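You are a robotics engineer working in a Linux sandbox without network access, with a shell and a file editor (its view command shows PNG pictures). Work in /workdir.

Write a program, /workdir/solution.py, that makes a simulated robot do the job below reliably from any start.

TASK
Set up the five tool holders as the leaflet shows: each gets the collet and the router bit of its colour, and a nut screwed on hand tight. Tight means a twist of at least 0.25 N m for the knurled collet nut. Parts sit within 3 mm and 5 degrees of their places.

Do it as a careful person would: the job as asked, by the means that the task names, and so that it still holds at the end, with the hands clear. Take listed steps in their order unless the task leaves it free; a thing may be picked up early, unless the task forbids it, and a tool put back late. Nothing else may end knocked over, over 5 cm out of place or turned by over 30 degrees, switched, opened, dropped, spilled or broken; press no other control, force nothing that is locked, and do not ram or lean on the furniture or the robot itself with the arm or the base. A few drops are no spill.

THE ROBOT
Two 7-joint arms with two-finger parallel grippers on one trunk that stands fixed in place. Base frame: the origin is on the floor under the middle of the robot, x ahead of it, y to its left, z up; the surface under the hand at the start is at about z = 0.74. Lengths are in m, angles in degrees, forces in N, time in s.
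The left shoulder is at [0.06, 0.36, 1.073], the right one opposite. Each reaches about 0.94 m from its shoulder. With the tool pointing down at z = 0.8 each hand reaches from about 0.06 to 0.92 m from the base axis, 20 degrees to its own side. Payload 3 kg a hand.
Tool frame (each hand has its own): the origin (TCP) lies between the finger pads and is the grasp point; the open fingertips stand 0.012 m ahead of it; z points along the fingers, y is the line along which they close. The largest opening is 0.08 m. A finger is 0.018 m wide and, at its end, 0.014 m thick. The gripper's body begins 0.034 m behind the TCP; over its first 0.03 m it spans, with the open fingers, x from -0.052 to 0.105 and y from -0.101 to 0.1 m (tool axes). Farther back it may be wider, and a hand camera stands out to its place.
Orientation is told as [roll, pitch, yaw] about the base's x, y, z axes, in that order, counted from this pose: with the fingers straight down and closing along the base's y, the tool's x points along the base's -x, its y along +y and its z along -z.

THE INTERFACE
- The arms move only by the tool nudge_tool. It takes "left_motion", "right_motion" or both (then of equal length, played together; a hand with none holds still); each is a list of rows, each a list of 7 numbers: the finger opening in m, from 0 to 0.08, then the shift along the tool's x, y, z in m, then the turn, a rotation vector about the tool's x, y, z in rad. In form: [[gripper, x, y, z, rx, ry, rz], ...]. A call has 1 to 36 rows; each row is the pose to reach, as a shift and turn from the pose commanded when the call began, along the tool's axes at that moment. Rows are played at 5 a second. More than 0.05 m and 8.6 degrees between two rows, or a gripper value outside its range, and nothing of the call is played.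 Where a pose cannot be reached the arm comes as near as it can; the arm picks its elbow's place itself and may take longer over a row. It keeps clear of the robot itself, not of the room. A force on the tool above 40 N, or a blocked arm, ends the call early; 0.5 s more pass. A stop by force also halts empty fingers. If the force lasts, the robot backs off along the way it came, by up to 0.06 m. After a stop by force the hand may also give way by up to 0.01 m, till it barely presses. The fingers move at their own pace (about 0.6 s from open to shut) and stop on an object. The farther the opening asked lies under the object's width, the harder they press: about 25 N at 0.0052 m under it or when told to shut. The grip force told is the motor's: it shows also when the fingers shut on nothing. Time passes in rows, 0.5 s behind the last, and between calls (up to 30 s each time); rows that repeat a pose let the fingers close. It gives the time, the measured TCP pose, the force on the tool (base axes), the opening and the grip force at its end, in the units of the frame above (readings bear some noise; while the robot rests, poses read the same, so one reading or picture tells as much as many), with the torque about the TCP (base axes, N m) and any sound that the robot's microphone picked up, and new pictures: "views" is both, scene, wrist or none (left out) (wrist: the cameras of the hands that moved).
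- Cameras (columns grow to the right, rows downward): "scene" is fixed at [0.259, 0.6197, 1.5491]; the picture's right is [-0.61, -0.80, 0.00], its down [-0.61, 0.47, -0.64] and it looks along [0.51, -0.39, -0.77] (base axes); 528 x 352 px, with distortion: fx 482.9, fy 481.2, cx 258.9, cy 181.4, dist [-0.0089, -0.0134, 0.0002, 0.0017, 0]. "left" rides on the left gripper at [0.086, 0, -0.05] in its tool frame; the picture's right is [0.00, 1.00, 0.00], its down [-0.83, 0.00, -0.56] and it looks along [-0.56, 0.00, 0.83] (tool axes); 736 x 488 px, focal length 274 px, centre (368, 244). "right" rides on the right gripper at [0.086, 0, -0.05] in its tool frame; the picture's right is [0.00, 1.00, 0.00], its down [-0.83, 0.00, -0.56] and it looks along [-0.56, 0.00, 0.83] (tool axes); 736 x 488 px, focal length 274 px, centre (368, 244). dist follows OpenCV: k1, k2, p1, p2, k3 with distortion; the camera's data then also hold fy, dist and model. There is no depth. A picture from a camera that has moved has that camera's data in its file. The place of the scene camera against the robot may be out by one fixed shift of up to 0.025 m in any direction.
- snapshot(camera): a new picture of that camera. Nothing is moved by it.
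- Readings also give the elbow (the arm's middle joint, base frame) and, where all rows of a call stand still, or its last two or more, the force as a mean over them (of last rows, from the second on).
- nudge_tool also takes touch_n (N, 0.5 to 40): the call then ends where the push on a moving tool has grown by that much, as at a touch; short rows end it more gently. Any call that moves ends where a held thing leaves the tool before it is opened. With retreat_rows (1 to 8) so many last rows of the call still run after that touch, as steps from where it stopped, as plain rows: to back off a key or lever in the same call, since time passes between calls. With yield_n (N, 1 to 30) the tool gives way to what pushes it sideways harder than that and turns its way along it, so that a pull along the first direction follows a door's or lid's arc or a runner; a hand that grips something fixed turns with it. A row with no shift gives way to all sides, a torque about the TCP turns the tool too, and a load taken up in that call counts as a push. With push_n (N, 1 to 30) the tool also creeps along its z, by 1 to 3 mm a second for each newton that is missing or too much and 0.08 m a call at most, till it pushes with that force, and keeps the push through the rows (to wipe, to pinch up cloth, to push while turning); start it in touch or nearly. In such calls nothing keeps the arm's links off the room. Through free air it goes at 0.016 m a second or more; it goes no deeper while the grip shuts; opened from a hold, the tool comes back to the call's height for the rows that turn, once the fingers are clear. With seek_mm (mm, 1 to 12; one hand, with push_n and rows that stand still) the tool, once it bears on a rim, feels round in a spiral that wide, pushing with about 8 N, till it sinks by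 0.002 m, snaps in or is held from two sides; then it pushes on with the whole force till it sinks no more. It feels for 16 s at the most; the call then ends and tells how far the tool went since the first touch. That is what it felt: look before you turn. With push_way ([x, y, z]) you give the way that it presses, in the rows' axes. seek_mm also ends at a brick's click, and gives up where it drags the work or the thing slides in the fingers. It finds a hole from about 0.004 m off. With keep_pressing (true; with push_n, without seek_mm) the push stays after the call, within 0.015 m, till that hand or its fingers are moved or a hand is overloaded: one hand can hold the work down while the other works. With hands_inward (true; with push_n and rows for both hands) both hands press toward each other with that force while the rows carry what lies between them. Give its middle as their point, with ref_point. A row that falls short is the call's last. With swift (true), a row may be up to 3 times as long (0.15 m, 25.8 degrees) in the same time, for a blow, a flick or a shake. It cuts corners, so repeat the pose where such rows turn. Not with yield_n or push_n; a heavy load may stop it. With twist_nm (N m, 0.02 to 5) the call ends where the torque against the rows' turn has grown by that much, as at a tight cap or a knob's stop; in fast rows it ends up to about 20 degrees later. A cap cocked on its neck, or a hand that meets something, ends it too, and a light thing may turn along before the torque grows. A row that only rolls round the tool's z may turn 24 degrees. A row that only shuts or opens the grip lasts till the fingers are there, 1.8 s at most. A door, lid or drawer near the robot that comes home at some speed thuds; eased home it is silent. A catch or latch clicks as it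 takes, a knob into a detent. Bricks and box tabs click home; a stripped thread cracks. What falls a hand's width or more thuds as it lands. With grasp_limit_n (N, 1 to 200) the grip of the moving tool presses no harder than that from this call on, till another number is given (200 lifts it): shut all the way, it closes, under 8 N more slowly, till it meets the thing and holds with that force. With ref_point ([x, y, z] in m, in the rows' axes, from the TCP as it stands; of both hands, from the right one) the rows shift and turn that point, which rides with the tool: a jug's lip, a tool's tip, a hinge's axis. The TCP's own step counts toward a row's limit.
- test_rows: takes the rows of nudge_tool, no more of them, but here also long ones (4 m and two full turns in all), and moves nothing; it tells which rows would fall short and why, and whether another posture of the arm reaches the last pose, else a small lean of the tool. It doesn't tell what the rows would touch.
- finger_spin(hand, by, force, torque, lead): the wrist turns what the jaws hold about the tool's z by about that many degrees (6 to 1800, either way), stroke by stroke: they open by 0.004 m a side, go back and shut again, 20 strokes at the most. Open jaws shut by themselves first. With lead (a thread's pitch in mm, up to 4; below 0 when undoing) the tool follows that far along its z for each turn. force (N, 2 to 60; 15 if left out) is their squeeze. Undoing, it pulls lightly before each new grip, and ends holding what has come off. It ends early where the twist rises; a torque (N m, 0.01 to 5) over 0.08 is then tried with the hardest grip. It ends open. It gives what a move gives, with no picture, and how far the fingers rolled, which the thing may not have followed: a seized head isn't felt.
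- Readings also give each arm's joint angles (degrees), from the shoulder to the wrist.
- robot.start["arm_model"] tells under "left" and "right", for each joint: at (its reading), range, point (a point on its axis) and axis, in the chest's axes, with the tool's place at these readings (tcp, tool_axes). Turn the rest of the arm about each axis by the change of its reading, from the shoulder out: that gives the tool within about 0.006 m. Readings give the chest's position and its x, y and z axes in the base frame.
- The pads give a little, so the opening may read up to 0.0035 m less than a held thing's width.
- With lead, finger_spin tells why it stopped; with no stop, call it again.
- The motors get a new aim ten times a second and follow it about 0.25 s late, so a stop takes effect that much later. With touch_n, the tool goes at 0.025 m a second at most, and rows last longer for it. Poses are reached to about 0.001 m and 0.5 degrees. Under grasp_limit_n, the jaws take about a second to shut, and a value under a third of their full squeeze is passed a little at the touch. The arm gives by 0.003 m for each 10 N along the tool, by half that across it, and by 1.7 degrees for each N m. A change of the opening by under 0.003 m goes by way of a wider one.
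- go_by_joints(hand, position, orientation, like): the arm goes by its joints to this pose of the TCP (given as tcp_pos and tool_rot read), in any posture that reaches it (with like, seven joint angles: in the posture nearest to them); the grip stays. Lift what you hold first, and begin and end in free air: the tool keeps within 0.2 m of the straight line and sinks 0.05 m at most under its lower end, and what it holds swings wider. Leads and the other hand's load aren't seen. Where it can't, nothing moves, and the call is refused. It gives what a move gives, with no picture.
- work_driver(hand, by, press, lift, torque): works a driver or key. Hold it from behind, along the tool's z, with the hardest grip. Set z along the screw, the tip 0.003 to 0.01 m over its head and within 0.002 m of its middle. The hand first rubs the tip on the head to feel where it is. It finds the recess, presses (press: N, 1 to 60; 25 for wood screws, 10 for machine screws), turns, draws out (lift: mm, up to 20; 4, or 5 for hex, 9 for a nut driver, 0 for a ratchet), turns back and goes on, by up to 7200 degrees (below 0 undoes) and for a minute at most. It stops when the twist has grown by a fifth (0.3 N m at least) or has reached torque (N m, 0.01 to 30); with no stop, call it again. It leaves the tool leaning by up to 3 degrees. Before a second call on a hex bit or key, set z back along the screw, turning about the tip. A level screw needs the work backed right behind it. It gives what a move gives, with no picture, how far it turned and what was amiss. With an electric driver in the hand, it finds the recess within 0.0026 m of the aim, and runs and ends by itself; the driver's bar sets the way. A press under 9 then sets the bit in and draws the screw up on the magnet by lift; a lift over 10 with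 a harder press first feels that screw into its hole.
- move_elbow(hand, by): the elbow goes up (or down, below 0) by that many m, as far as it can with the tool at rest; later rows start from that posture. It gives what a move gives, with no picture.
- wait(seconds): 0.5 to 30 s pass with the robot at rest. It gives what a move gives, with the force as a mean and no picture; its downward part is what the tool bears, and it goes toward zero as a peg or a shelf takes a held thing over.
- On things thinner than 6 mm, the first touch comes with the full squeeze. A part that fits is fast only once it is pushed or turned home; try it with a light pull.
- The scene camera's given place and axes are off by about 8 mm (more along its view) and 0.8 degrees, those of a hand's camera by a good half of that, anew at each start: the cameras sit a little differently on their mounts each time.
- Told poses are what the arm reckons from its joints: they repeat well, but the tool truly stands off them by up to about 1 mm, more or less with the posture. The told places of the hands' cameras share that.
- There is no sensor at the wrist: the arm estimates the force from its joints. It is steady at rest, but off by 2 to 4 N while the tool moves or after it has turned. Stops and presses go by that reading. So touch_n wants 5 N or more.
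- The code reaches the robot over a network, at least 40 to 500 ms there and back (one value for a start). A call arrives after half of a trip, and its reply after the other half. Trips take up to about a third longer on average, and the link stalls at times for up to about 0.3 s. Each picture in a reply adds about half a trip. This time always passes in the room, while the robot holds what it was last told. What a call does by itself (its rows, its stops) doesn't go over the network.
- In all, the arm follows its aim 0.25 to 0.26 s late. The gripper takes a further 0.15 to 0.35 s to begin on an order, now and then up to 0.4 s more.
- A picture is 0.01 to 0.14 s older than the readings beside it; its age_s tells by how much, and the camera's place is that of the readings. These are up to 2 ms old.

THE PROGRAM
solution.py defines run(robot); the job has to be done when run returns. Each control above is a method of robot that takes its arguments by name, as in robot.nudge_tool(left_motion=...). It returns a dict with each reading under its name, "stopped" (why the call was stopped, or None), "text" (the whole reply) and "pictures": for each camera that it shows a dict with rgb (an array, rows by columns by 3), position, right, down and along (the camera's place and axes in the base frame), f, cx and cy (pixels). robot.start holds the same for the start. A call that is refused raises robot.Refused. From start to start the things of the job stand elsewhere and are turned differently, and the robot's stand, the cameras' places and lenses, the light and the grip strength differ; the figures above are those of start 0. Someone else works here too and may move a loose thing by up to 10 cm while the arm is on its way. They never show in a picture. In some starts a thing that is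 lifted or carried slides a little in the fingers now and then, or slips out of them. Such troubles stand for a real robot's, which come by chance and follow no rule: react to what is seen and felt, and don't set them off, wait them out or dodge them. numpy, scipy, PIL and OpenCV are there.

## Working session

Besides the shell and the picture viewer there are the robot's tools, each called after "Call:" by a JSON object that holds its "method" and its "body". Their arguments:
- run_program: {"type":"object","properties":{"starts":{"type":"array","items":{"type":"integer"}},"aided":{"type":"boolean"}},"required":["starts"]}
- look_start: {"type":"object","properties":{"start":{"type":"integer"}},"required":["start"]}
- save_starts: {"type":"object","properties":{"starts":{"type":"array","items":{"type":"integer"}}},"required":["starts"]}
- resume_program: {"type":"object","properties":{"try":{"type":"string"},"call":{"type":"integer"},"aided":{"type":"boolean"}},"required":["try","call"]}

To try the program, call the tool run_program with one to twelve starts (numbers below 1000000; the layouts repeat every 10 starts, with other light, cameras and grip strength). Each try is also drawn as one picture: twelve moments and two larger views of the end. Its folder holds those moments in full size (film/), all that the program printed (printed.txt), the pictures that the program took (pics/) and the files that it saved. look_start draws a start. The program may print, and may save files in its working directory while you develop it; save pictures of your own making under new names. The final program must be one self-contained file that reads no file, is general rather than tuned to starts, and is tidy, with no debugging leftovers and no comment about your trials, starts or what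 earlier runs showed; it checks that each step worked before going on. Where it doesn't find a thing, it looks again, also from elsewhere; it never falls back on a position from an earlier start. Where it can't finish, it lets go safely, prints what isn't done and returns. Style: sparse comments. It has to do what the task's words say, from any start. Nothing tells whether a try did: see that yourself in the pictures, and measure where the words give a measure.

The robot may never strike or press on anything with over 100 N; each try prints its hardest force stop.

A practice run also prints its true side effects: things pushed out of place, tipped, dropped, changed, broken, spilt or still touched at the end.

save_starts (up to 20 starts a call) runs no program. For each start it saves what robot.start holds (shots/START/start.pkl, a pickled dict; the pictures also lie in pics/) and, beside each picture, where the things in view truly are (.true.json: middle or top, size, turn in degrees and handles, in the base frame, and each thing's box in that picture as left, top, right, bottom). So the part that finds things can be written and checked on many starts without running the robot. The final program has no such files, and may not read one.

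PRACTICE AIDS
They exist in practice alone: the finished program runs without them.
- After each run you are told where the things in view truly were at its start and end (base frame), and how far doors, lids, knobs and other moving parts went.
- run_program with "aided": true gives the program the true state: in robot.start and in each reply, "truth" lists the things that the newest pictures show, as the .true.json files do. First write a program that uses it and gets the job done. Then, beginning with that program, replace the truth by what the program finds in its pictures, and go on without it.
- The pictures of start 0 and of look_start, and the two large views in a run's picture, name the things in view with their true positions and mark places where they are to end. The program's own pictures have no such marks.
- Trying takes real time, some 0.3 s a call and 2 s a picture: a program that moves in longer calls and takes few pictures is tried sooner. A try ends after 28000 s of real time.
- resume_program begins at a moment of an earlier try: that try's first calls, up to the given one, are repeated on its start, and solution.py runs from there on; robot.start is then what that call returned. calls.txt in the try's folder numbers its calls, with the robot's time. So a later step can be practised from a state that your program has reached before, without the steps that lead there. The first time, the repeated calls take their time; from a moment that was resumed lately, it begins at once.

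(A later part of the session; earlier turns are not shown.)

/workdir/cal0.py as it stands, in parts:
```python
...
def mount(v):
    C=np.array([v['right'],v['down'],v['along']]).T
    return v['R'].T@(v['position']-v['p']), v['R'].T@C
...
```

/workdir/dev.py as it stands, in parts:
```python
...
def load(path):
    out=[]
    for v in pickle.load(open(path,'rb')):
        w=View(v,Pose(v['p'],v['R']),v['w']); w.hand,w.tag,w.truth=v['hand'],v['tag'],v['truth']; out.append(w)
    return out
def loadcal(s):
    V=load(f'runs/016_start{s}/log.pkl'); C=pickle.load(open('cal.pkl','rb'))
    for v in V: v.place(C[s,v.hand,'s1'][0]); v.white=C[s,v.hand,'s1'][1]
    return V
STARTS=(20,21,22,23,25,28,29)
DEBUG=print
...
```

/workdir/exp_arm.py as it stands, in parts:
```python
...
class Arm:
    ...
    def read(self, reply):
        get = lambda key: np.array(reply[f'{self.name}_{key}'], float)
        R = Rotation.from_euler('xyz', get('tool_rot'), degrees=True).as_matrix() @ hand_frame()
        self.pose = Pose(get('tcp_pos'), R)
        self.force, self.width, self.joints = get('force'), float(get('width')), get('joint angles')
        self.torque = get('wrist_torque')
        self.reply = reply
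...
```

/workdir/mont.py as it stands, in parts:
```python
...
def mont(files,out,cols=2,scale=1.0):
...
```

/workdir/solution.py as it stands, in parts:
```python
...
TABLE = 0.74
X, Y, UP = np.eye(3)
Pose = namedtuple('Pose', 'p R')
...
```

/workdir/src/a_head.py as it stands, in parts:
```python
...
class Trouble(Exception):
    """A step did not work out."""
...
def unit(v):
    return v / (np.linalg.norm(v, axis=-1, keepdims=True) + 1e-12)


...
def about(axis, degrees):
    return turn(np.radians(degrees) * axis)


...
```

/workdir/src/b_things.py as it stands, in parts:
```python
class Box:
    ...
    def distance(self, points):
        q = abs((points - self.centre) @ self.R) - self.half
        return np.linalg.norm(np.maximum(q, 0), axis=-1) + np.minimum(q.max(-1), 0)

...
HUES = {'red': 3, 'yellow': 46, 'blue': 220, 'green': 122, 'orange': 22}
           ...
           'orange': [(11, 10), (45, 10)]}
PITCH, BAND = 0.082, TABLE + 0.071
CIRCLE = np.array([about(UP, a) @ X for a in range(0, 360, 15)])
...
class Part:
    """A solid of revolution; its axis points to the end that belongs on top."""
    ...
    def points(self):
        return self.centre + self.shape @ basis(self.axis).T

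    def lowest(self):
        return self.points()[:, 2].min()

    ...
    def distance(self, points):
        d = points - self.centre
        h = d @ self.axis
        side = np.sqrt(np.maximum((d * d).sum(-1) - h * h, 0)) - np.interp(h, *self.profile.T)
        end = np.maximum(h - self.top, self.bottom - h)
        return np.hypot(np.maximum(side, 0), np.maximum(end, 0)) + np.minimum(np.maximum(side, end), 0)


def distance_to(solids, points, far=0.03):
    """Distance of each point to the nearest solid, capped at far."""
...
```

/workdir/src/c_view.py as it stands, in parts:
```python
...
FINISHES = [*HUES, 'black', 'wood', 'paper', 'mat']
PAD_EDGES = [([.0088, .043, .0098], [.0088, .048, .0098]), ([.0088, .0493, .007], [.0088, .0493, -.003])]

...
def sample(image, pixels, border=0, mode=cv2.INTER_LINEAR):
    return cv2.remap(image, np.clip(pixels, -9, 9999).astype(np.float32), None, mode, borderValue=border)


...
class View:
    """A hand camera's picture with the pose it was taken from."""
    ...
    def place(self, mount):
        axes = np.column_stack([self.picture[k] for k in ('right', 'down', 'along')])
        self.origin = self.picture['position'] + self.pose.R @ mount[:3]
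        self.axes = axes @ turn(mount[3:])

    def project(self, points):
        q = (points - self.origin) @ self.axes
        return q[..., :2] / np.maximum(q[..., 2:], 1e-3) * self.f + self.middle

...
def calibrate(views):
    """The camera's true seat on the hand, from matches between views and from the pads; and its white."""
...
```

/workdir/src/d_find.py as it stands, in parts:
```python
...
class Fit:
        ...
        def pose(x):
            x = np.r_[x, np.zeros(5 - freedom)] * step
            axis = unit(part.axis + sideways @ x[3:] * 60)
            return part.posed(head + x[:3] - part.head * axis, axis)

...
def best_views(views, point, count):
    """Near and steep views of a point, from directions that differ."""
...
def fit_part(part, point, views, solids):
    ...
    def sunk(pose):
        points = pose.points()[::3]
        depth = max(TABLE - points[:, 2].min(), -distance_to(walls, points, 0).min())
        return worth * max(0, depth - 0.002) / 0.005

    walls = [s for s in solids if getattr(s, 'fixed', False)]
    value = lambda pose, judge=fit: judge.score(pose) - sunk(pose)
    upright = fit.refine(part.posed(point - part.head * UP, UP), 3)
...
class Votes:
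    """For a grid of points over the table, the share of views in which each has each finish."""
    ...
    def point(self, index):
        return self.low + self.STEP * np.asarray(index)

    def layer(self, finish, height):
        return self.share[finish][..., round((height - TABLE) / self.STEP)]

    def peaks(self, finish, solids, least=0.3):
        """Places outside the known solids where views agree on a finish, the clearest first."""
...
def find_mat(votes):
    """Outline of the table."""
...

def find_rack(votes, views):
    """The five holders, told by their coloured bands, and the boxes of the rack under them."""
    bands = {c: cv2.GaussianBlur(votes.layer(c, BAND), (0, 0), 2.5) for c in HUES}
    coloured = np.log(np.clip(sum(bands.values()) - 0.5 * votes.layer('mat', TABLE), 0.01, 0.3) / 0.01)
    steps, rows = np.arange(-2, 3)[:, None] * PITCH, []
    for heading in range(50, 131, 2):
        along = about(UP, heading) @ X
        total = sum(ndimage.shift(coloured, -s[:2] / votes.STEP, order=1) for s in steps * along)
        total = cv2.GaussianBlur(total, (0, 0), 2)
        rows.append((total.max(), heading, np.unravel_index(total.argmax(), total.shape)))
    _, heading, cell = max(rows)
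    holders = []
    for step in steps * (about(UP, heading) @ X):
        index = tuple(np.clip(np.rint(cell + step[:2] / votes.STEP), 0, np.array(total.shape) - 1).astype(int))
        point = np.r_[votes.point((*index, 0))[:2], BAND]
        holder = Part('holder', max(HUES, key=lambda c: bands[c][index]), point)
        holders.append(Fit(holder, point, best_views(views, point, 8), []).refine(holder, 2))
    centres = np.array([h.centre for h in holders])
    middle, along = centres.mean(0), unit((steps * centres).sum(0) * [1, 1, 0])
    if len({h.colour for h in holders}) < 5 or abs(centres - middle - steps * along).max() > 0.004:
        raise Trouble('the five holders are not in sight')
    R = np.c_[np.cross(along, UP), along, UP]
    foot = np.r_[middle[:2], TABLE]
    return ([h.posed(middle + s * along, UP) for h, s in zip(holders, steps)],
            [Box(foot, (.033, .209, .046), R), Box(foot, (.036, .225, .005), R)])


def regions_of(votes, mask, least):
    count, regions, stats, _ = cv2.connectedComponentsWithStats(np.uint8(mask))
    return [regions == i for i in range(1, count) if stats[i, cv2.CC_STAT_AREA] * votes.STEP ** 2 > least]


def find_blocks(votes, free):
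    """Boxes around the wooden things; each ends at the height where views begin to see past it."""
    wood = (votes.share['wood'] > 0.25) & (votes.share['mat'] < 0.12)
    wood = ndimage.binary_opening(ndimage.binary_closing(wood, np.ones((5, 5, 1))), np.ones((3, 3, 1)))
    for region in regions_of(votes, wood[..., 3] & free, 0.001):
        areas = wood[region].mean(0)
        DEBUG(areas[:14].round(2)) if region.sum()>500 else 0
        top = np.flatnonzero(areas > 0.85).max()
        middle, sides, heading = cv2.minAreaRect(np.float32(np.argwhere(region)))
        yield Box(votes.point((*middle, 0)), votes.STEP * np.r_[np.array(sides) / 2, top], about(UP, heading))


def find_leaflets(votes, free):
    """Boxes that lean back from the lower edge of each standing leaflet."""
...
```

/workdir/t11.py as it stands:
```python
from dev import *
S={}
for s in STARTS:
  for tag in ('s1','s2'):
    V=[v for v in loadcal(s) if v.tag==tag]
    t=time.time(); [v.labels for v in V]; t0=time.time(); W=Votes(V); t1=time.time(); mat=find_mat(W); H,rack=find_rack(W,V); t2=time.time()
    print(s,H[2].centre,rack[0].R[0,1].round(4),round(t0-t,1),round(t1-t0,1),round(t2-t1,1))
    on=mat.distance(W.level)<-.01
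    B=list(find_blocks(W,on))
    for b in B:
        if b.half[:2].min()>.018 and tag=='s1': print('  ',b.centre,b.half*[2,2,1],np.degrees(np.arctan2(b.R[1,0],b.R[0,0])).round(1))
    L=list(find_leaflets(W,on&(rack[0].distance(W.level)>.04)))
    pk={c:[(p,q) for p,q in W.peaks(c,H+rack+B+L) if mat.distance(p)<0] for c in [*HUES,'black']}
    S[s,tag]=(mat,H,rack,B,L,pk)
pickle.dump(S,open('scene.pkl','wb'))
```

View /workdir/start0/pics/000_scene.png

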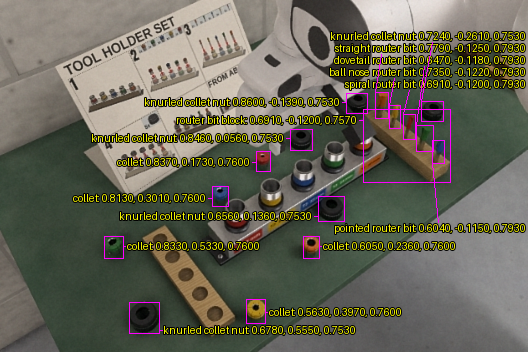

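```bash
cd /workdir && cat t13.py t14.py; cat solution.py | tail -80; ls shots; cat tab.py mont.py
```

```text
from dev import *
for s in (22,23,20):
    V=[v for v in loadcal(s) if v.tag=='s1']
    print(s,set((v.hand,v.f,*v.middle) for v in V), V[0].picture.keys() if s==22 else '')
    for v in V:
        E=[]
        for t in v.truth:
            if t['name']=='collet' and not t['tilt']:
                c=np.array(t['centre']);h=c+.0135*UP
                if not best_views([v],h,1): continue
                lab=sample(v.labels,v.project(c+.019*UP+.011*CIRCLE)[None],0,0)[0]; k=np.bincount(lab,minlength=8)[2:7].argmax()
                p=Part('collet',FINISHES[k],c); q=Fit(p,h,[v],[]).refine(p,2); E.append((q.centre-c)[:2]*1e3)
        C=np.column_stack([v.picture[k] for k in ('right','down','along')])
        if E: print(v.hand[0],v.pose.p.round(2),np.median(E,0).round(1),len(E),(v.pose.R.T@(v.picture['position']-v.pose.p)*1e3).round(1), v.picture.get('age_s'))
from dev import *
for s in (0,1,2,3,12):
    d=pickle.load(open(f'shots/{s}/start.pkl','rb'))
    for h in ('left','right'):
        R=Rotation.from_euler('xyz',d[h+'_tool_rot'],degrees=True).as_matrix()@hand_frame(); pic=d['pictures'][h]
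        print(s,h,((pic['position']-d[h+'_tcp_pos']-R@[.0862,0,-.0503])*1e3).round(1))
M=np.array([[0,-.8272,-.562],[1,0,0],[0,-.562,.8272]])
for s in (22,20):
  for v in loadcal(s):
    if v.hand=='left' and v.tag in('s1','pre','held'):
        C=np.column_stack([v.picture[k] for k in ('right','down','along')])
        t=min(v.truth,key=lambda t:np.linalg.norm(t['centre']-v.pose.p))
        print(v.tag,v.pose.p,((v.picture['position']-v.pose.p-v.pose.R@[.0862,0,-.0503])*1e3).round(1),np.degrees(Rotation.from_matrix(C@(v.pose.R@M).T).as_rotvec()).round(2), (v.pose.R.T@(t['centre']-v.pose.p)*1e3).round(1) if v.tag=='held' else '')
        self.side = 1 if name == 'left' else -1
        self.shoulder = np.array([0.06, 0.36 * self.side, 1.073])
        self.read(robot.start)
        self.grip = self.width if robot.start[name+'_finger_force']<5 else 0
    def read(self, reply):
        get = lambda key: np.array(reply[f'{self.name}_{key}'], float)
        R = Rotation.from_euler('xyz', get('tool_rot'), degrees=True).as_matrix() @ hand_frame()
        self.pose = Pose(get('tcp_pos'), R)
        self.force, self.width, self.joints = get('force'), float(get('width')), get('joint angles')
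        self.torque = get('wrist_torque')
        self.reply = reply
    def split(self, pose):
        lean = swing(-UP, pose.R[:, 2])
        y = turn(-lean) @ pose.R[:, 1]
        out = pose.p - self.shoulder
        middle = np.degrees(np.arctan2(out[1], out[0])) - 45 * self.side
        yaw = middle + (np.degrees(np.arctan2(-y[0], y[1])) - middle + 180) % 360 - 180
        return np.r_[pose.p, lean, yaw]
    def between(self, a, b, step=0.04):
        u, v = self.split(a), self.split(b)
        d = v - u
        n = max(np.linalg.norm(d[:3]) / step, (np.degrees(np.linalg.norm(d[3:6])) + abs(d[6])) / 7.5)
        return [Pose(w[:3], hand_frame(w[6], w[3:6])) for w in np.linspace(u, v, int(n) + 2)[1:]]
    def rows(self, poses):
        p, R = self.pose
        return [[self.grip, *map(float, R.T @ (q.p - p)), *map(float, Rotation.from_matrix(R.T @ q.R).as_rotvec())] for q in poses]
    def play(self, poses, **kw):
        for i in range(0, len(poses), 36):
            r = self.robot.nudge_tool(**{self.name + '_motion': self.rows(poses[i:i + 36])}, **kw)
            self.read(r)
            note(self.name[0], 'to', poses[-1].p, 'at', self.pose.p, r[self.name + '_tool_rot'], 'w', self.width, 'F', self.force, 'T', self.torque, r['clock'], extra(r))
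            if r['stopped']: break
        return r
    def move(self, p=None, R=None, step=0.04, hold=0, grip=None, **kw):
        if grip is not None: self.grip = grip
        t = Pose(self.pose.p if p is None else np.array(p, float), self.pose.R if R is None else R)
        return self.play(self.between(self.pose, t, step) + [t] * hold, **kw)
    def shot(s, tag=''):
        r = s.robot.snapshot(camera=s.name)
        v = dict(r['pictures'][s.name]); v.update(p=s.pose.p.copy(), R=s.pose.R.copy(), w=s.width, hand=s.name, tag=tag, truth=r.get('truth'), q=s.joints)
        VIEWS.append(v)
        return v
def near(v,p,name=''):
    c=[t for t in v['truth'] if (t['name']==name or (name!='collet' and name in t['name'])) and 'block' not in t['name']]
    if not c: return None
    t=min(c,key=lambda t:np.linalg.norm(np.array(t['centre'])-p)); return t['centre'],t['tilt'],t['yaw']
def save(): pickle.dump(VIEWS,open('log.pkl','wb'))
F0=hand_frame()
SURVEY=[(.60,.55,0,0),(.62,.30,0,-15),(.60,.05,0,0),(.70,.10,60,0),(.72,.45,85,0),(.70,.15,-80,0),(.75,.58,-90,0),(.82,.55,-165,20),(.82,.30,-180,20),(.80,.08,-180,20)]
def survey(A,tag):
    for x,y,yaw,lean in SURVEY:
        A.move([x,y*A.side,1.0],hand_frame(yaw*A.side,[0,-np.radians(lean),0]),grip=.08); A.shot(tag)
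    park(A)
def park(A): A.move([.45,.55*A.side,1.05],F0)
def run(robot):
    L,R=Arm(robot,'left'),Arm(robot,'right')
    rng=np.random.default_rng(int(L.pose.p[0]*1e4))
    park(R); survey(L,'s1'); survey(R,'s1')
    T={}
    for v in VIEWS:
        for t in v['truth']: T[t['name'],tuple(t['centre'])]=t
    T=list(T.values())
    yc=[t for t in T if t['name']=='collet block'][0]['centre'][1]-.295
    n=0
    for t in T:
        p=np.array(t['centre']);name=t['name']
        if 'block' in name or name=='leaflet' or p[0]>(.64 if 'bit' not in name else .76) or t['tilt']: continue
        A=L if p[1]>0 else R
        dz={'collet':.017,'knurled collet nut':.014}.get(name,.027);w=t['size'][0]+.02
        A.move([p[0],p[1],.95],F0,grip=w); A.move(p+[0,0,dz+.05],F0); A.shot('pre'); A.move(p+[0,0,dz],F0,touch_n=10); A.move(grip=0,hold=2)
        A.move([p[0],p[1],.95],F0)
        q=np.array([rng.choice([.64,.64,.79,.72]),np.clip(yc+rng.uniform(-.2,.2),*((-.0,1) if A is L else (-1,.0))),.93])
        F=hand_frame(rng.uniform(-60,60),[0,-rng.uniform(0,.4),0])
        A.move(q,F); A.shot('held'); A.move(grip=.08,hold=4)
        for dx,dy,yaw in ((-.03,0,0),(0,0,80),(0,0,-80),(0,0,-170)):
            A.move([q[0]+dx,q[1]+dy,.94],hand_frame(yaw*A.side,[0,-.15,0])); A.shot(f'drop{n}')
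        n+=1
        A.move(A.pose.p+[0,0,.05]); park(A)
    survey(L,'s2'); survey(R,'s2')
    save()
0
1
10
11
12
13
14
15
16
17
18
19
2
3
4
5
6
7
8
9
import json,pickle,sys
import numpy as np
def truth(s):
    T={}
    for c in ('scene','left','right'):
        for t in json.load(open(f'shots/{s}/pics/000_{c}.true.json'))['things']:
            T[(t['name'],tuple(t['centre']))]=t
    return [T[k] for k in sorted(T)]
if __name__=='__main__':
  for s in range(12):
    d=pickle.load(open(f'shots/{s}/start.pkl','rb'))
    print('==',s,d['left_tcp_pos'],d['right_tcp_pos'],d['chest position'])
    by={}
    for t in truth(s): by.setdefault(t['name'] if 'router bit' not in t['name'] or 'block' in t['name'] else 'bit',[]).append(t)
    for n,ts in by.items():
        print('  ',n,[tuple(t['centre'][:2]) for t in ts],set(t['centre'][2] for t in ts),set(t['tilt'] for t in ts), ts[0]['yaw'] if len(ts)==1 else '')
import sys,cv2,numpy as np
def mont(files,out,cols=2,scale=1.0):
    ims=[cv2.imread(f) if isinstance(f,str) else f for f in files]
    H=max(i.shape[0] for i in ims);W=max(i.shape[1] for i in ims)
    o=[]
    for f,i in zip(files,ims):
        c=np.zeros((H,W,3),np.uint8);c[:i.shape[0],:i.shape[1]]=i
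        c=cv2.resize(c,None,fx=scale,fy=scale,interpolation=cv2.INTER_AREA if scale<1 else cv2.INTER_CUBIC)
        if isinstance(f,str): cv2.putText(c,f.split('/')[-1][:-4],(3,14),0,0.45,(0,255,255),1)
        o.append(c)
    while len(o)%cols:o.append(np.zeros_like(o[0]))
    cv2.imwrite(out,np.vstack([np.hstack(o[i:i+cols]) for i in range(0,len(o),cols)]))
if __name__=='__main__':
    mont(sys.argv[4:],sys.argv[1],int(sys.argv[2]),float(sys.argv[3]))
```

```bash
cd /workdir && python - <<'EOF'
import re
s=open('src/c_view.py').read()
s=s.replace("""        self.origin = self.picture['position'] + self.pose.R @ mount[:3]""","""        self.origin = self.pose.p + self.pose.R @ (CAMERA + mount[:3])""")
s=s.replace("PAD_EDGES = [","CAMERA = np.array([0.0862, 0, -0.0503])\nPAD_EDGES = [",1)
open('src/c_view.py','w').write(s)
s=open('src/d_find.py').read()
a=s.index("def find_rack"); b=s.index("def regions_of")
s=s[:a]+'''def find_rim(point, views):
    """Middle of the bright rim of the holder near a point."""
    grid = np.moveaxis(np.indices((121, 121, 1)), 0, -1)[:, :, 0] * 0.0005 - (0.03, 0.03, 0)
    grey = np.mean([np.log(v.colours(v.project(point + grid)).mean(-1) + 0.3) for v in views], 0)
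    off = np.linalg.norm(grid[14:-14, 14:-14], axis=-1) - 0.018
    narrow, wide = np.exp(-(off / 0.0016) ** 2), np.exp(-(off / 0.0035) ** 2)
    match = cv2.matchTemplate(grey, np.float32(narrow / narrow.sum() - wide / wide.sum()), cv2.TM_CCORR)
    return point + grid[46:, 46:][np.unravel_index(match.argmax(), match.shape)]


def find_rack(votes, views):
    """The five holders, told by their coloured bands, and the boxes of the rack under them."""
    bands = {c: cv2.GaussianBlur(votes.layer(c, BAND), (0, 0), 2.5) for c in HUES}
    coloured = np.log(np.clip(sum(bands.values()) - 0.5 * votes.layer('mat', TABLE), 0.01, 0.3) / 0.01)
    steps, rows = np.arange(-2, 3)[:, None] * PITCH, []
    for heading in range(50, 131, 2):
        along = about(UP, heading) @ X
        total = sum(ndimage.shift(coloured, -s[:2] / votes.STEP, order=1) for s in steps * along)
        total = cv2.GaussianBlur(total, (0, 0), 2)
        rows.append((total.max(), heading, np.unravel_index(total.argmax(), total.shape)))
    _, heading, cell = max(rows)
    rough = np.r_[votes.point((*cell, 0))[:2], RIM] + steps * (about(UP, heading) @ X)
    rims = np.array([find_rim(point, best_views(views, point, 10) or views) for point in rough])
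    middle, along = rims.mean(0), unit((steps * rims).sum(0) * [1, 1, 0])
    cells = ((rims - votes.low) / votes.STEP)[None, :, 1::-1]
    colours = [list(HUES)[i] for i in np.argmax([sample(bands[c], cells)[0] for c in HUES], 0)]
    if len(set(colours)) < 5 or abs(rims - middle - steps * along).max() > 0.004:
        raise Trouble('the five holders are not in sight')
    R, foot = np.c_[np.cross(along, UP), along, UP], np.r_[middle[:2], TABLE]
    return ([Part('holder', c, np.r_[middle[:2], BAND] + s * along) for c, s in zip(colours, steps)],
            [Box(foot, (.033, .209, .046), R), Box(foot, (.036, .225, .005), R)])


'''+s[b:]
s=s.replace("        DEBUG(areas[:14].round(2)) if region.sum()>500 else 0\n","")
s=s.replace('''        points = pose.points()[::3]
        depth = max(TABLE - points[:, 2].min(), -distance_to(walls, points, 0).min())
        return worth * max(0, depth - 0.002) / 0.005

    walls = [s for s in solids if getattr(s, 'fixed', False)]
''','''        return worth * max(0, TABLE - pose.lowest() - 0.002) / 0.005

''')
open('src/d_find.py','w').write(s)
s=open('src/b_things.py').read()
s=s.replace("PITCH, BAND = 0.082, TABLE + 0.071","PITCH, BAND, RIM = 0.082, TABLE + 0.071, TABLE + 0.099")
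open('src/b_things.py','w').write(s)
s=open('dev.py').read()
s=s.replace('''    out=[]
    for v in pickle.load(open(path,'rb')):
        w=View(v,Pose(v['p'],v['R']),v['w']);''','''    out=[]; D=pickle.load(open(path,'rb'))
    M=np.array([[0,-.8272,-.562],[1,0,0],[0,-.562,.8272]])
    off={h:np.median([v['position']-v['p']-v['R']@CAMERA for v in D if v['hand']==h],0) for h in ('left','right')}
    for v in D:
        R=np.column_stack([v[k] for k in ('right','down','along')])@M.T
        w=View(v,Pose(v['position']-off[v['hand']]-R@CAMERA,R),v['w']);''')
open('dev.py','w').write(s)
EOF
cat > t10.py <<'EOF'
from dev import *
C={}
for s in STARTS:
    V=load(f'runs/016_start{s}/log.pkl')
    for h in ('left','right'):
        C[s,h,'s1']=c=calibrate([v for v in V if v.hand==h and v.tag=='s1']); print(s,h,(c[0][:3]*1e3).round(1),np.degrees(c[0][3:]).round(2),c[1].round(2),c[2])
pickle.dump(C,open('cal.pkl','wb'))
EOF
export OPENBLAS_NUM_THREADS=1; python t10.py && python t11.py
```

```text
20 left [-0.3  1.1  5.9] [-0.18 -0.57 -0.58] [0.98 1.   1.02] 389
20 right [-3.9  2.8  9.2] [-0.1  -0.09 -0.48] [0.98 1.   1.03] 289
21 left [ 6.3 -0.4 -8.2] [ 0.14 -0.26 -0.24] [0.99 0.99 1.02] 440
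21 right [-1.   3.   0.6] [ 0.36 -0.16 -0.37] [0.98 1.   1.03] 420
22 left [-3.   1.4  8.1] [-0.04 -0.24 -0.02] [0.96 0.99 1.04] 278
22 right [-2.7 -0.2 -5.4] [ 0.31  0.04 -0.13] [0.94 1.01 1.06] 390
23 left [ 2.1 -0.8 -1.3] [-0.19 -0.04  0.05] [0.99 1.   1.02] 573
23 right [ 2.6 -4.9 -2.4] [0.34 0.2  0.52] [0.99 1.   1.01] 389
25 left [-0.2 -1.6  1.6] [ 0.25 -0.38  0.09] [1.03 1.02 0.94] 403
25 right [-0.4  1.1 -0.1] [-0.4  -0.3  -0.17] [1.05 1.01 0.95] 468
28 left [ 3.6 -4.3 -0.8] [ 0.32  0.01 -0.29] [0.97 1.01 1.02] 416
28 right [  2.6  -2.1 -10.5] [ 0.15 -0.3  -0.09] [0.97 1.02 1.01] 277
29 left [1.4 0.6 0.3] [0.62 0.08 0.56] [0.98 1.02 1.  ] 440
29 right [ 2.1 -4.1  2.7] [ 0.01  0.38 -0.35] [1.   1.03 0.97] 576Traceback (most recent call last):
  File "/workdir/t11.py", line 6, in <module>
    t=time.time(); [v.labels for v in V]; t0=time.time(); W=Votes(V); t1=time.time(); mat=find_mat(W); H,rack=find_rack(W,V); t2=time.time()
                                                                                                              ~~~~~~~~~^^^^^
  File "/workdir/src/d_find.py", line 217, in find_rack
    raise Trouble('the five holders are not in sight')
dev.Trouble: the five holders are not in sight
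```

```bash
cd /workdir && export OPENBLAS_NUM_THREADS=1; cat > t15.py <<'EOF'
from dev import *
import dev,traceback
for s in STARTS:
    V=[v for v in loadcal(s) if v.tag=='s1']
    W=Votes(V)
    try: H,_=find_rack(W,V); print(s,H[2].centre,[h.colour for h in H])
    except Trouble as e:
        L=e.__traceback__.tb_next.tb_frame.f_locals
        print(s,L['colours'],L['rims'].T,L['rough'].T)
        print(np.array([sample(L['bands'][c], L['cells'])[0] for c in HUES]))
EOF
python t15.py
```

```text
20 ['orange', 'green', 'blue', 'yellow', 'red'] [[ 0.7155  0.705   0.719   0.7185  0.719 ]
 [-0.016   0.0695  0.155   0.237   0.319 ]
 [ 0.839   0.839   0.839   0.839   0.839 ]] [[ 0.712  0.712  0.712  0.712  0.712]
 [-0.016  0.066  0.148  0.23   0.312]
 [ 0.839  0.839  0.839  0.839  0.839]]
[[0.0043 0.     0.     0.     0.2171]
 [0.     0.     0.     0.1682 0.    ]
 [0.     0.     0.1642 0.     0.    ]
 [0.     0.1962 0.     0.     0.    ]
 [0.1873 0.     0.     0.     0.0003]]
21 ['orange', 'green', 'blue', 'yellow', 'red'] [[ 0.718   0.718   0.722   0.719   0.7165]
 [-0.0645  0.007   0.0975  0.185   0.2555]
 [ 0.839   0.839   0.839   0.839   0.839 ]] [[ 0.716  0.716  0.716  0.716  0.716]
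 [-0.068  0.014  0.096  0.178  0.26 ]
 [ 0.839  0.839  0.839  0.839  0.839]]
[[0.0005 0.     0.     0.     0.2402]
 [0.     0.     0.     0.1711 0.    ]
 [0.     0.0001 0.1807 0.     0.    ]
 [0.     0.1379 0.     0.     0.    ]
 [0.1687 0.0002 0.     0.     0.0001]]
22 [0.7185 0.1097 0.811 ] ['orange', 'green', 'blue', 'yellow', 'red']
23 [0.767 0.159 0.811] ['orange', 'green', 'blue', 'yellow', 'red']
25 ['orange', 'green', 'blue', 'yellow', 'red'] [[0.719  0.719  0.719  0.719  0.7085]
 [0.043  0.125  0.207  0.289  0.368 ]
 [0.839  0.839  0.839  0.839  0.839 ]] [[0.712 0.712 0.712 0.712 0.712]
 [0.036 0.118 0.2   0.282 0.364]
 [0.839 0.839 0.839 0.839 0.839]]
[[0.0001 0.     0.     0.     0.211 ]
 [0.     0.     0.0005 0.1822 0.    ]
 [0.     0.     0.1516 0.     0.    ]
 [0.     0.1236 0.     0.     0.    ]
 [0.1563 0.     0.     0.     0.0009]]
28 ['blue', 'orange', 'blue', 'red', 'blue'] [[0.4512 0.4696 0.483  0.4934 0.4993]
 [0.3406 0.4338 0.5055 0.5927 0.6774]
 [0.839  0.839  0.839  0.839  0.839 ]] [[0.4532 0.4646 0.476  0.4874 0.4988]
 [0.3456 0.4268 0.508  0.5892 0.6704]
 [0.839  0.839  0.839  0.839  0.839 ]]
[[0.     0.     0.     0.1668 0.    ]
 [0.0151 0.0021 0.0295 0.1186 0.    ]
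 [0.1397 0.0086 0.1427 0.     0.2037]
 [0.     0.     0.     0.     0.    ]
 [0.     0.0784 0.0007 0.     0.    ]]
29 [0.719  0.2109 0.811 ] ['orange', 'green', 'blue', 'yellow', 'red']
```

```bash
cd /workdir && export OPENBLAS_NUM_THREADS=1; cat > t15.py <<'EOF'
from dev import *
ims=[]
for s in (20,21,28,25):
    V=[v for v in loadcal(s) if v.tag=='s1']
    W=Votes(V)
    cols={'red':(0,0,255),'yellow':(0,255,255),'blue':(255,0,0),'green':(0,255,0),'orange':(0,128,255),'mat':(30,60,30)}
    im=sum(W.layer(c,BAND)[...,None]*np.array(k) for c,k in cols.items())
    ims.append(np.uint8(np.clip(im,0,255))[::-1,::-1])
mont(ims,'v/a.png',2,1.7)
EOF
python t15.py
```

```text
(no output)
```

View /workdir/v/a.png

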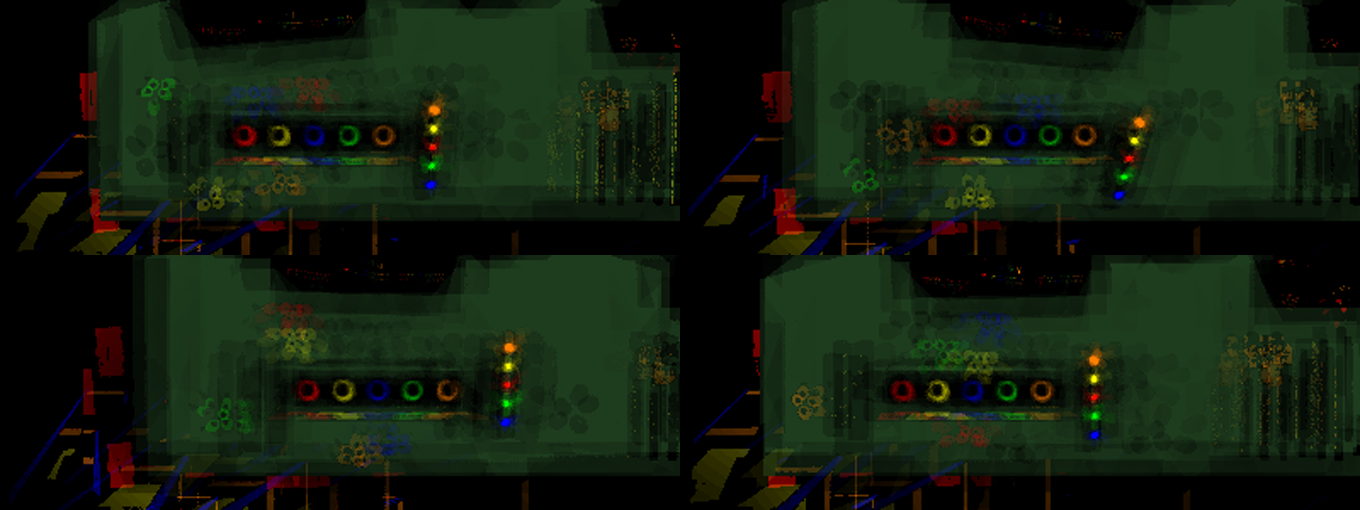

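```bash
cd /workdir && export OPENBLAS_NUM_THREADS=1; python - <<'EOF'
s=open('src/d_find.py').read()
a=s.index("def find_rim"); b=s.index("def regions_of")
s=s[:a]+'''def rings_in(image, radius, width):
    """How well each pixel is the middle of a bright ring."""
    reach = int(radius + 6 * width)
    off = np.hypot(*np.mgrid[-reach:reach + 1, -reach:reach + 1]) - radius
    narrow, wide = np.exp(-(off / width) ** 2), np.exp(-(off / width / 2.2) ** 2)
    return cv2.filter2D(image, -1, narrow / narrow.sum() - wide / wide.sum())


def find_rim(point, views):
    grid = point + np.moveaxis(np.mgrid[-70:71, -70:71, :1], 0, -1)[:, :, 0] * 0.0005
    grey = np.mean([np.log(v.colours(v.project(grid)).mean(-1) + 0.3) for v in views], 0)
    near = np.linalg.norm(grid - point, axis=-1) < 0.007
    return grid[near][rings_in(grey, 36, 3.2)[near].argmax()]


def find_rack(votes, views, table):
    """The five holders, told by their coloured bands, and the boxes of the rack under them."""
    rims = {}
    for colour in HUES:
        point = votes.level[table][rings_in(votes.layer(colour, BAND), 4.6, 1.3)[table].argmax()]
        point = np.r_[point[:2], RIM]
        rims[colour] = find_rim(point, best_views(views, point, 10) or views)
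    colours = sorted(rims, key=lambda c: rims[c][1])
    steps, centres = np.arange(-2, 3)[:, None] * PITCH, np.array([rims[c] for c in colours])
    middle, along = centres.mean(0), unit((steps * centres).sum(0) * [1, 1, 0])
    if abs(centres - middle - steps * along).max() > 0.004:
        raise Trouble('the five holders are not in sight')
    R, foot = np.c_[np.cross(along, UP), along, UP], np.r_[middle[:2], TABLE]
    return ([Part('holder', c, np.r_[middle[:2], BAND] + s * along) for c, s in zip(colours, steps)],
            [Box(foot, (.033, .209, .046), R), Box(foot, (.036, .225, .005), R)])


'''+s[b:]
open('src/d_find.py','w').write(s)
EOF
cat > t11.py <<'EOF'
from dev import *
S={}
for s in STARTS:
  for tag in ('s1','s2'):
    V=[v for v in loadcal(s) if v.tag==tag]
    W=Votes(V); mat=find_mat(W); on=mat.distance(W.level)<-.01; H,rack=find_rack(W,V,on)
    m=[]
    for h in H:
        r=rings_in(W.layer(h.colour,BAND),4.6,1.3); far=np.linalg.norm((W.level-h.centre)[...,:2],axis=-1)>.012
        m.append((r[on&~far].max(),r[on&far].max()))
    print(s,tag,H[2].centre,rack[0].R[0,1].round(4),np.array(m).T.round(2).tolist().__repr__()[:0],*np.array(m).T.round(2))
    B=list(find_blocks(W,on))
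    for b in B:
        if tag=='s1': print('  ',b.centre,b.half*[2,2,1],np.degrees(np.arctan2(b.R[1,0],b.R[0,0])).round(1))
    L=list(find_leaflets(W,on&(rack[0].distance(W.level)>.04)))
    pk={c:[(p,q) for p,q in W.peaks(c,H+rack+B+L) if mat.distance(p)<0] for c in [*HUES,'black']}
    S[s,tag]=(mat,H,rack,B,L,pk)
pickle.dump(S,open('scene.pkl','wb'))
EOF
python t11.py
```

```text
20 s1 [0.72   0.1593 0.811 ] -0.0006  [0.1  0.09 0.1  0.09 0.11] [0.07 0.07 0.06 0.05 0.05]
   [ 0.7   -0.674  0.74 ] [0.02  0.264 0.032] 90.0
   [ 0.662 -0.566  0.74 ] [0.02  0.188 0.016] 90.0
   [ 0.66 -0.51  0.74] [0.02  0.184 0.02 ] 90.0
   [ 0.688 -0.62   0.74 ] [0.016 0.224 0.032] 90.0
   [0.7   0.456 0.74 ] [0.056 0.24  0.02 ] 90.0
   [ 0.6959 -0.1168  0.74  ] [0.0646 0.2256 0.032 ] 87.6
   [ 0.97  -0.592  0.74 ] [0.048 0.044 0.028] 90.0
20 s2 [0.7201 0.1594 0.811 ] -0.0006  [0.1  0.09 0.11 0.1  0.11] [0.07 0.03 0.02 0.03 0.05]
21 s1 [0.7209 0.1098 0.811 ] -0.0012  [0.11 0.08 0.1  0.1  0.1 ] [0.07 0.06 0.06 0.06 0.05]
   [ 0.6675 -0.1566  0.74  ] [0.0619 0.228  0.032 ] 74.3
   [ 0.658 -0.562  0.74 ] [0.02  0.188 0.016] 90.0
   [ 0.66  -0.616  0.74 ] [0.024 0.184 0.016] 90.0
   [ 0.69  -0.672  0.74 ] [0.228 0.016 0.032] 0.0
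   [0.702 0.406 0.74 ] [0.244 0.052 0.02 ] 0.0
   [ 0.976 -0.644  0.74 ] [0.064 0.048 0.016] 90.0
21 s2 [0.7209 0.1105 0.811 ] -0.0012  [0.1  0.08 0.1  0.11 0.1 ] [0.06 0.02 0.02 0.03 0.03]
22 s1 [0.7186 0.1099 0.811 ] 0.0  [0.11 0.1  0.11 0.1  0.11] [0.07 0.07 0.06 0.05 0.05]
   [ 0.662 -0.614  0.74 ] [0.02  0.188 0.02 ] 90.0
   [ 0.662 -0.558  0.74 ] [0.02  0.188 0.02 ] 90.0
   [ 0.692 -0.67   0.74 ] [0.02  0.224 0.024] 90.0
   [0.7   0.404 0.74 ] [0.048 0.24  0.02 ] 90.0
   [ 0.7287 -0.1987  0.74  ] [0.2269 0.0551 0.036 ] 9.0
   [ 0.978 -0.638  0.74 ] [0.06  0.044 0.012] 90.0
22 s2 [0.7188 0.1106 0.811 ] -0.0006  [0.11 0.1  0.11 0.1  0.11] [0.07 0.04 0.02 0.05 0.03]
23 s1 [0.7697 0.1599 0.811 ] 0.0018  [0.11 0.1  0.1  0.09 0.1 ] [0.07 0.06 0.06 0.05 0.05]
   [ 0.7129 -0.1647  0.74  ] [0.0606 0.2252 0.032 ] 74.6
   [ 0.75  -0.674  0.74 ] [0.02  0.26  0.028] 90.0
   [ 0.71  -0.566  0.74 ] [0.188 0.02  0.016] 0.0
   [ 0.71 -0.51  0.74] [0.02  0.188 0.02 ] 90.0
   [ 0.74 -0.62  0.74] [0.024 0.224 0.028] 90.0
   [0.75  0.454 0.74 ] [0.052 0.244 0.02 ] 90.0
23 s2 [0.7699 0.1599 0.811 ] 0.0012  [0.11 0.09 0.09 0.09 0.1 ] [0.07 0.02 0.03 0.03 0.04]
25 s1 [0.7195 0.2106 0.811 ] -0.0  [0.11 0.1  0.09 0.11 0.1 ] [0.07 0.06 0.06 0.05 0.05]
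   [ 0.66  -0.514  0.74 ] [0.02  0.192 0.02 ] 90.0
   [ 0.716 -0.678  0.74 ] [0.02  0.296 0.016] 90.0
   [ 0.7   -0.624  0.74 ] [0.024 0.264 0.024] 90.0
   [ 0.662 -0.46   0.74 ] [0.024 0.188 0.012] 90.0
   [ 0.69 -0.57  0.74] [0.02  0.22  0.028] 90.0
   [0.7   0.506 0.74 ] [0.052 0.24  0.02 ] 90.0
   [ 0.706 -0.076  0.74 ] [0.056 0.228 0.032] 90.0
   [ 0.9655 -0.5342  0.74  ] [0.0497 0.042  0.02  ] 50.2
   [ 0.986 -0.656  0.74 ] [0.064 0.076 0.02 ] 90.0
25 s2 [0.7196 0.2104 0.811 ] 0.0012  [0.12 0.1  0.1  0.12 0.1 ] [0.07 0.02 0.03 0.04 0.04]
28 s1 [0.7206 0.0094 0.811 ] 0.0012  [0.09 0.09 0.09 0.09 0.1 ] [0.07 0.06 0.06 0.06 0.04]
   [ 0.66  -0.662  0.74 ] [0.02  0.184 0.02 ] 90.0
   [0.702 0.308 0.74 ] [0.056 0.244 0.02 ] 90.0
   [ 0.7343 -0.2928  0.74  ] [0.058  0.2279 0.032 ] 87.0
28 s2 [0.7205 0.0095 0.811 ] 0.0  [0.09 0.09 0.08 0.09 0.1 ] [0.07 0.02 0.02 0.05 0.03]
29 s1 [0.7209 0.211  0.811 ] -0.0006  [0.12 0.1  0.09 0.11 0.1 ] [0.07 0.06 0.06 0.06 0.05]
   [ 0.716 -0.678  0.74 ] [0.02  0.296 0.016] 90.0
   [ 0.7   -0.626  0.74 ] [0.02  0.264 0.032] 90.0
   [ 0.662 -0.514  0.74 ] [0.02  0.188 0.02 ] 90.0
   [ 0.662 -0.46   0.74 ] [0.024 0.188 0.016] 90.0
   [ 0.692 -0.57   0.74 ] [0.02  0.224 0.028] 90.0
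   [0.702 0.506 0.74 ] [0.244 0.052 0.02 ] 0.0
   [ 0.7077 -0.1149  0.74  ] [0.0623 0.2265 0.032 ] 86.0
   [ 0.986 -0.656  0.74 ] [0.064 0.076 0.024] 90.0
   [ 0.97  -0.532  0.74 ] [0.048 0.044 0.02 ] 90.0
29 s2 [0.7209 0.2113 0.811 ] -0.0024  [0.11 0.09 0.09 0.11 0.1 ] [0.07 0.03 0.03 0.03 0.04]
```

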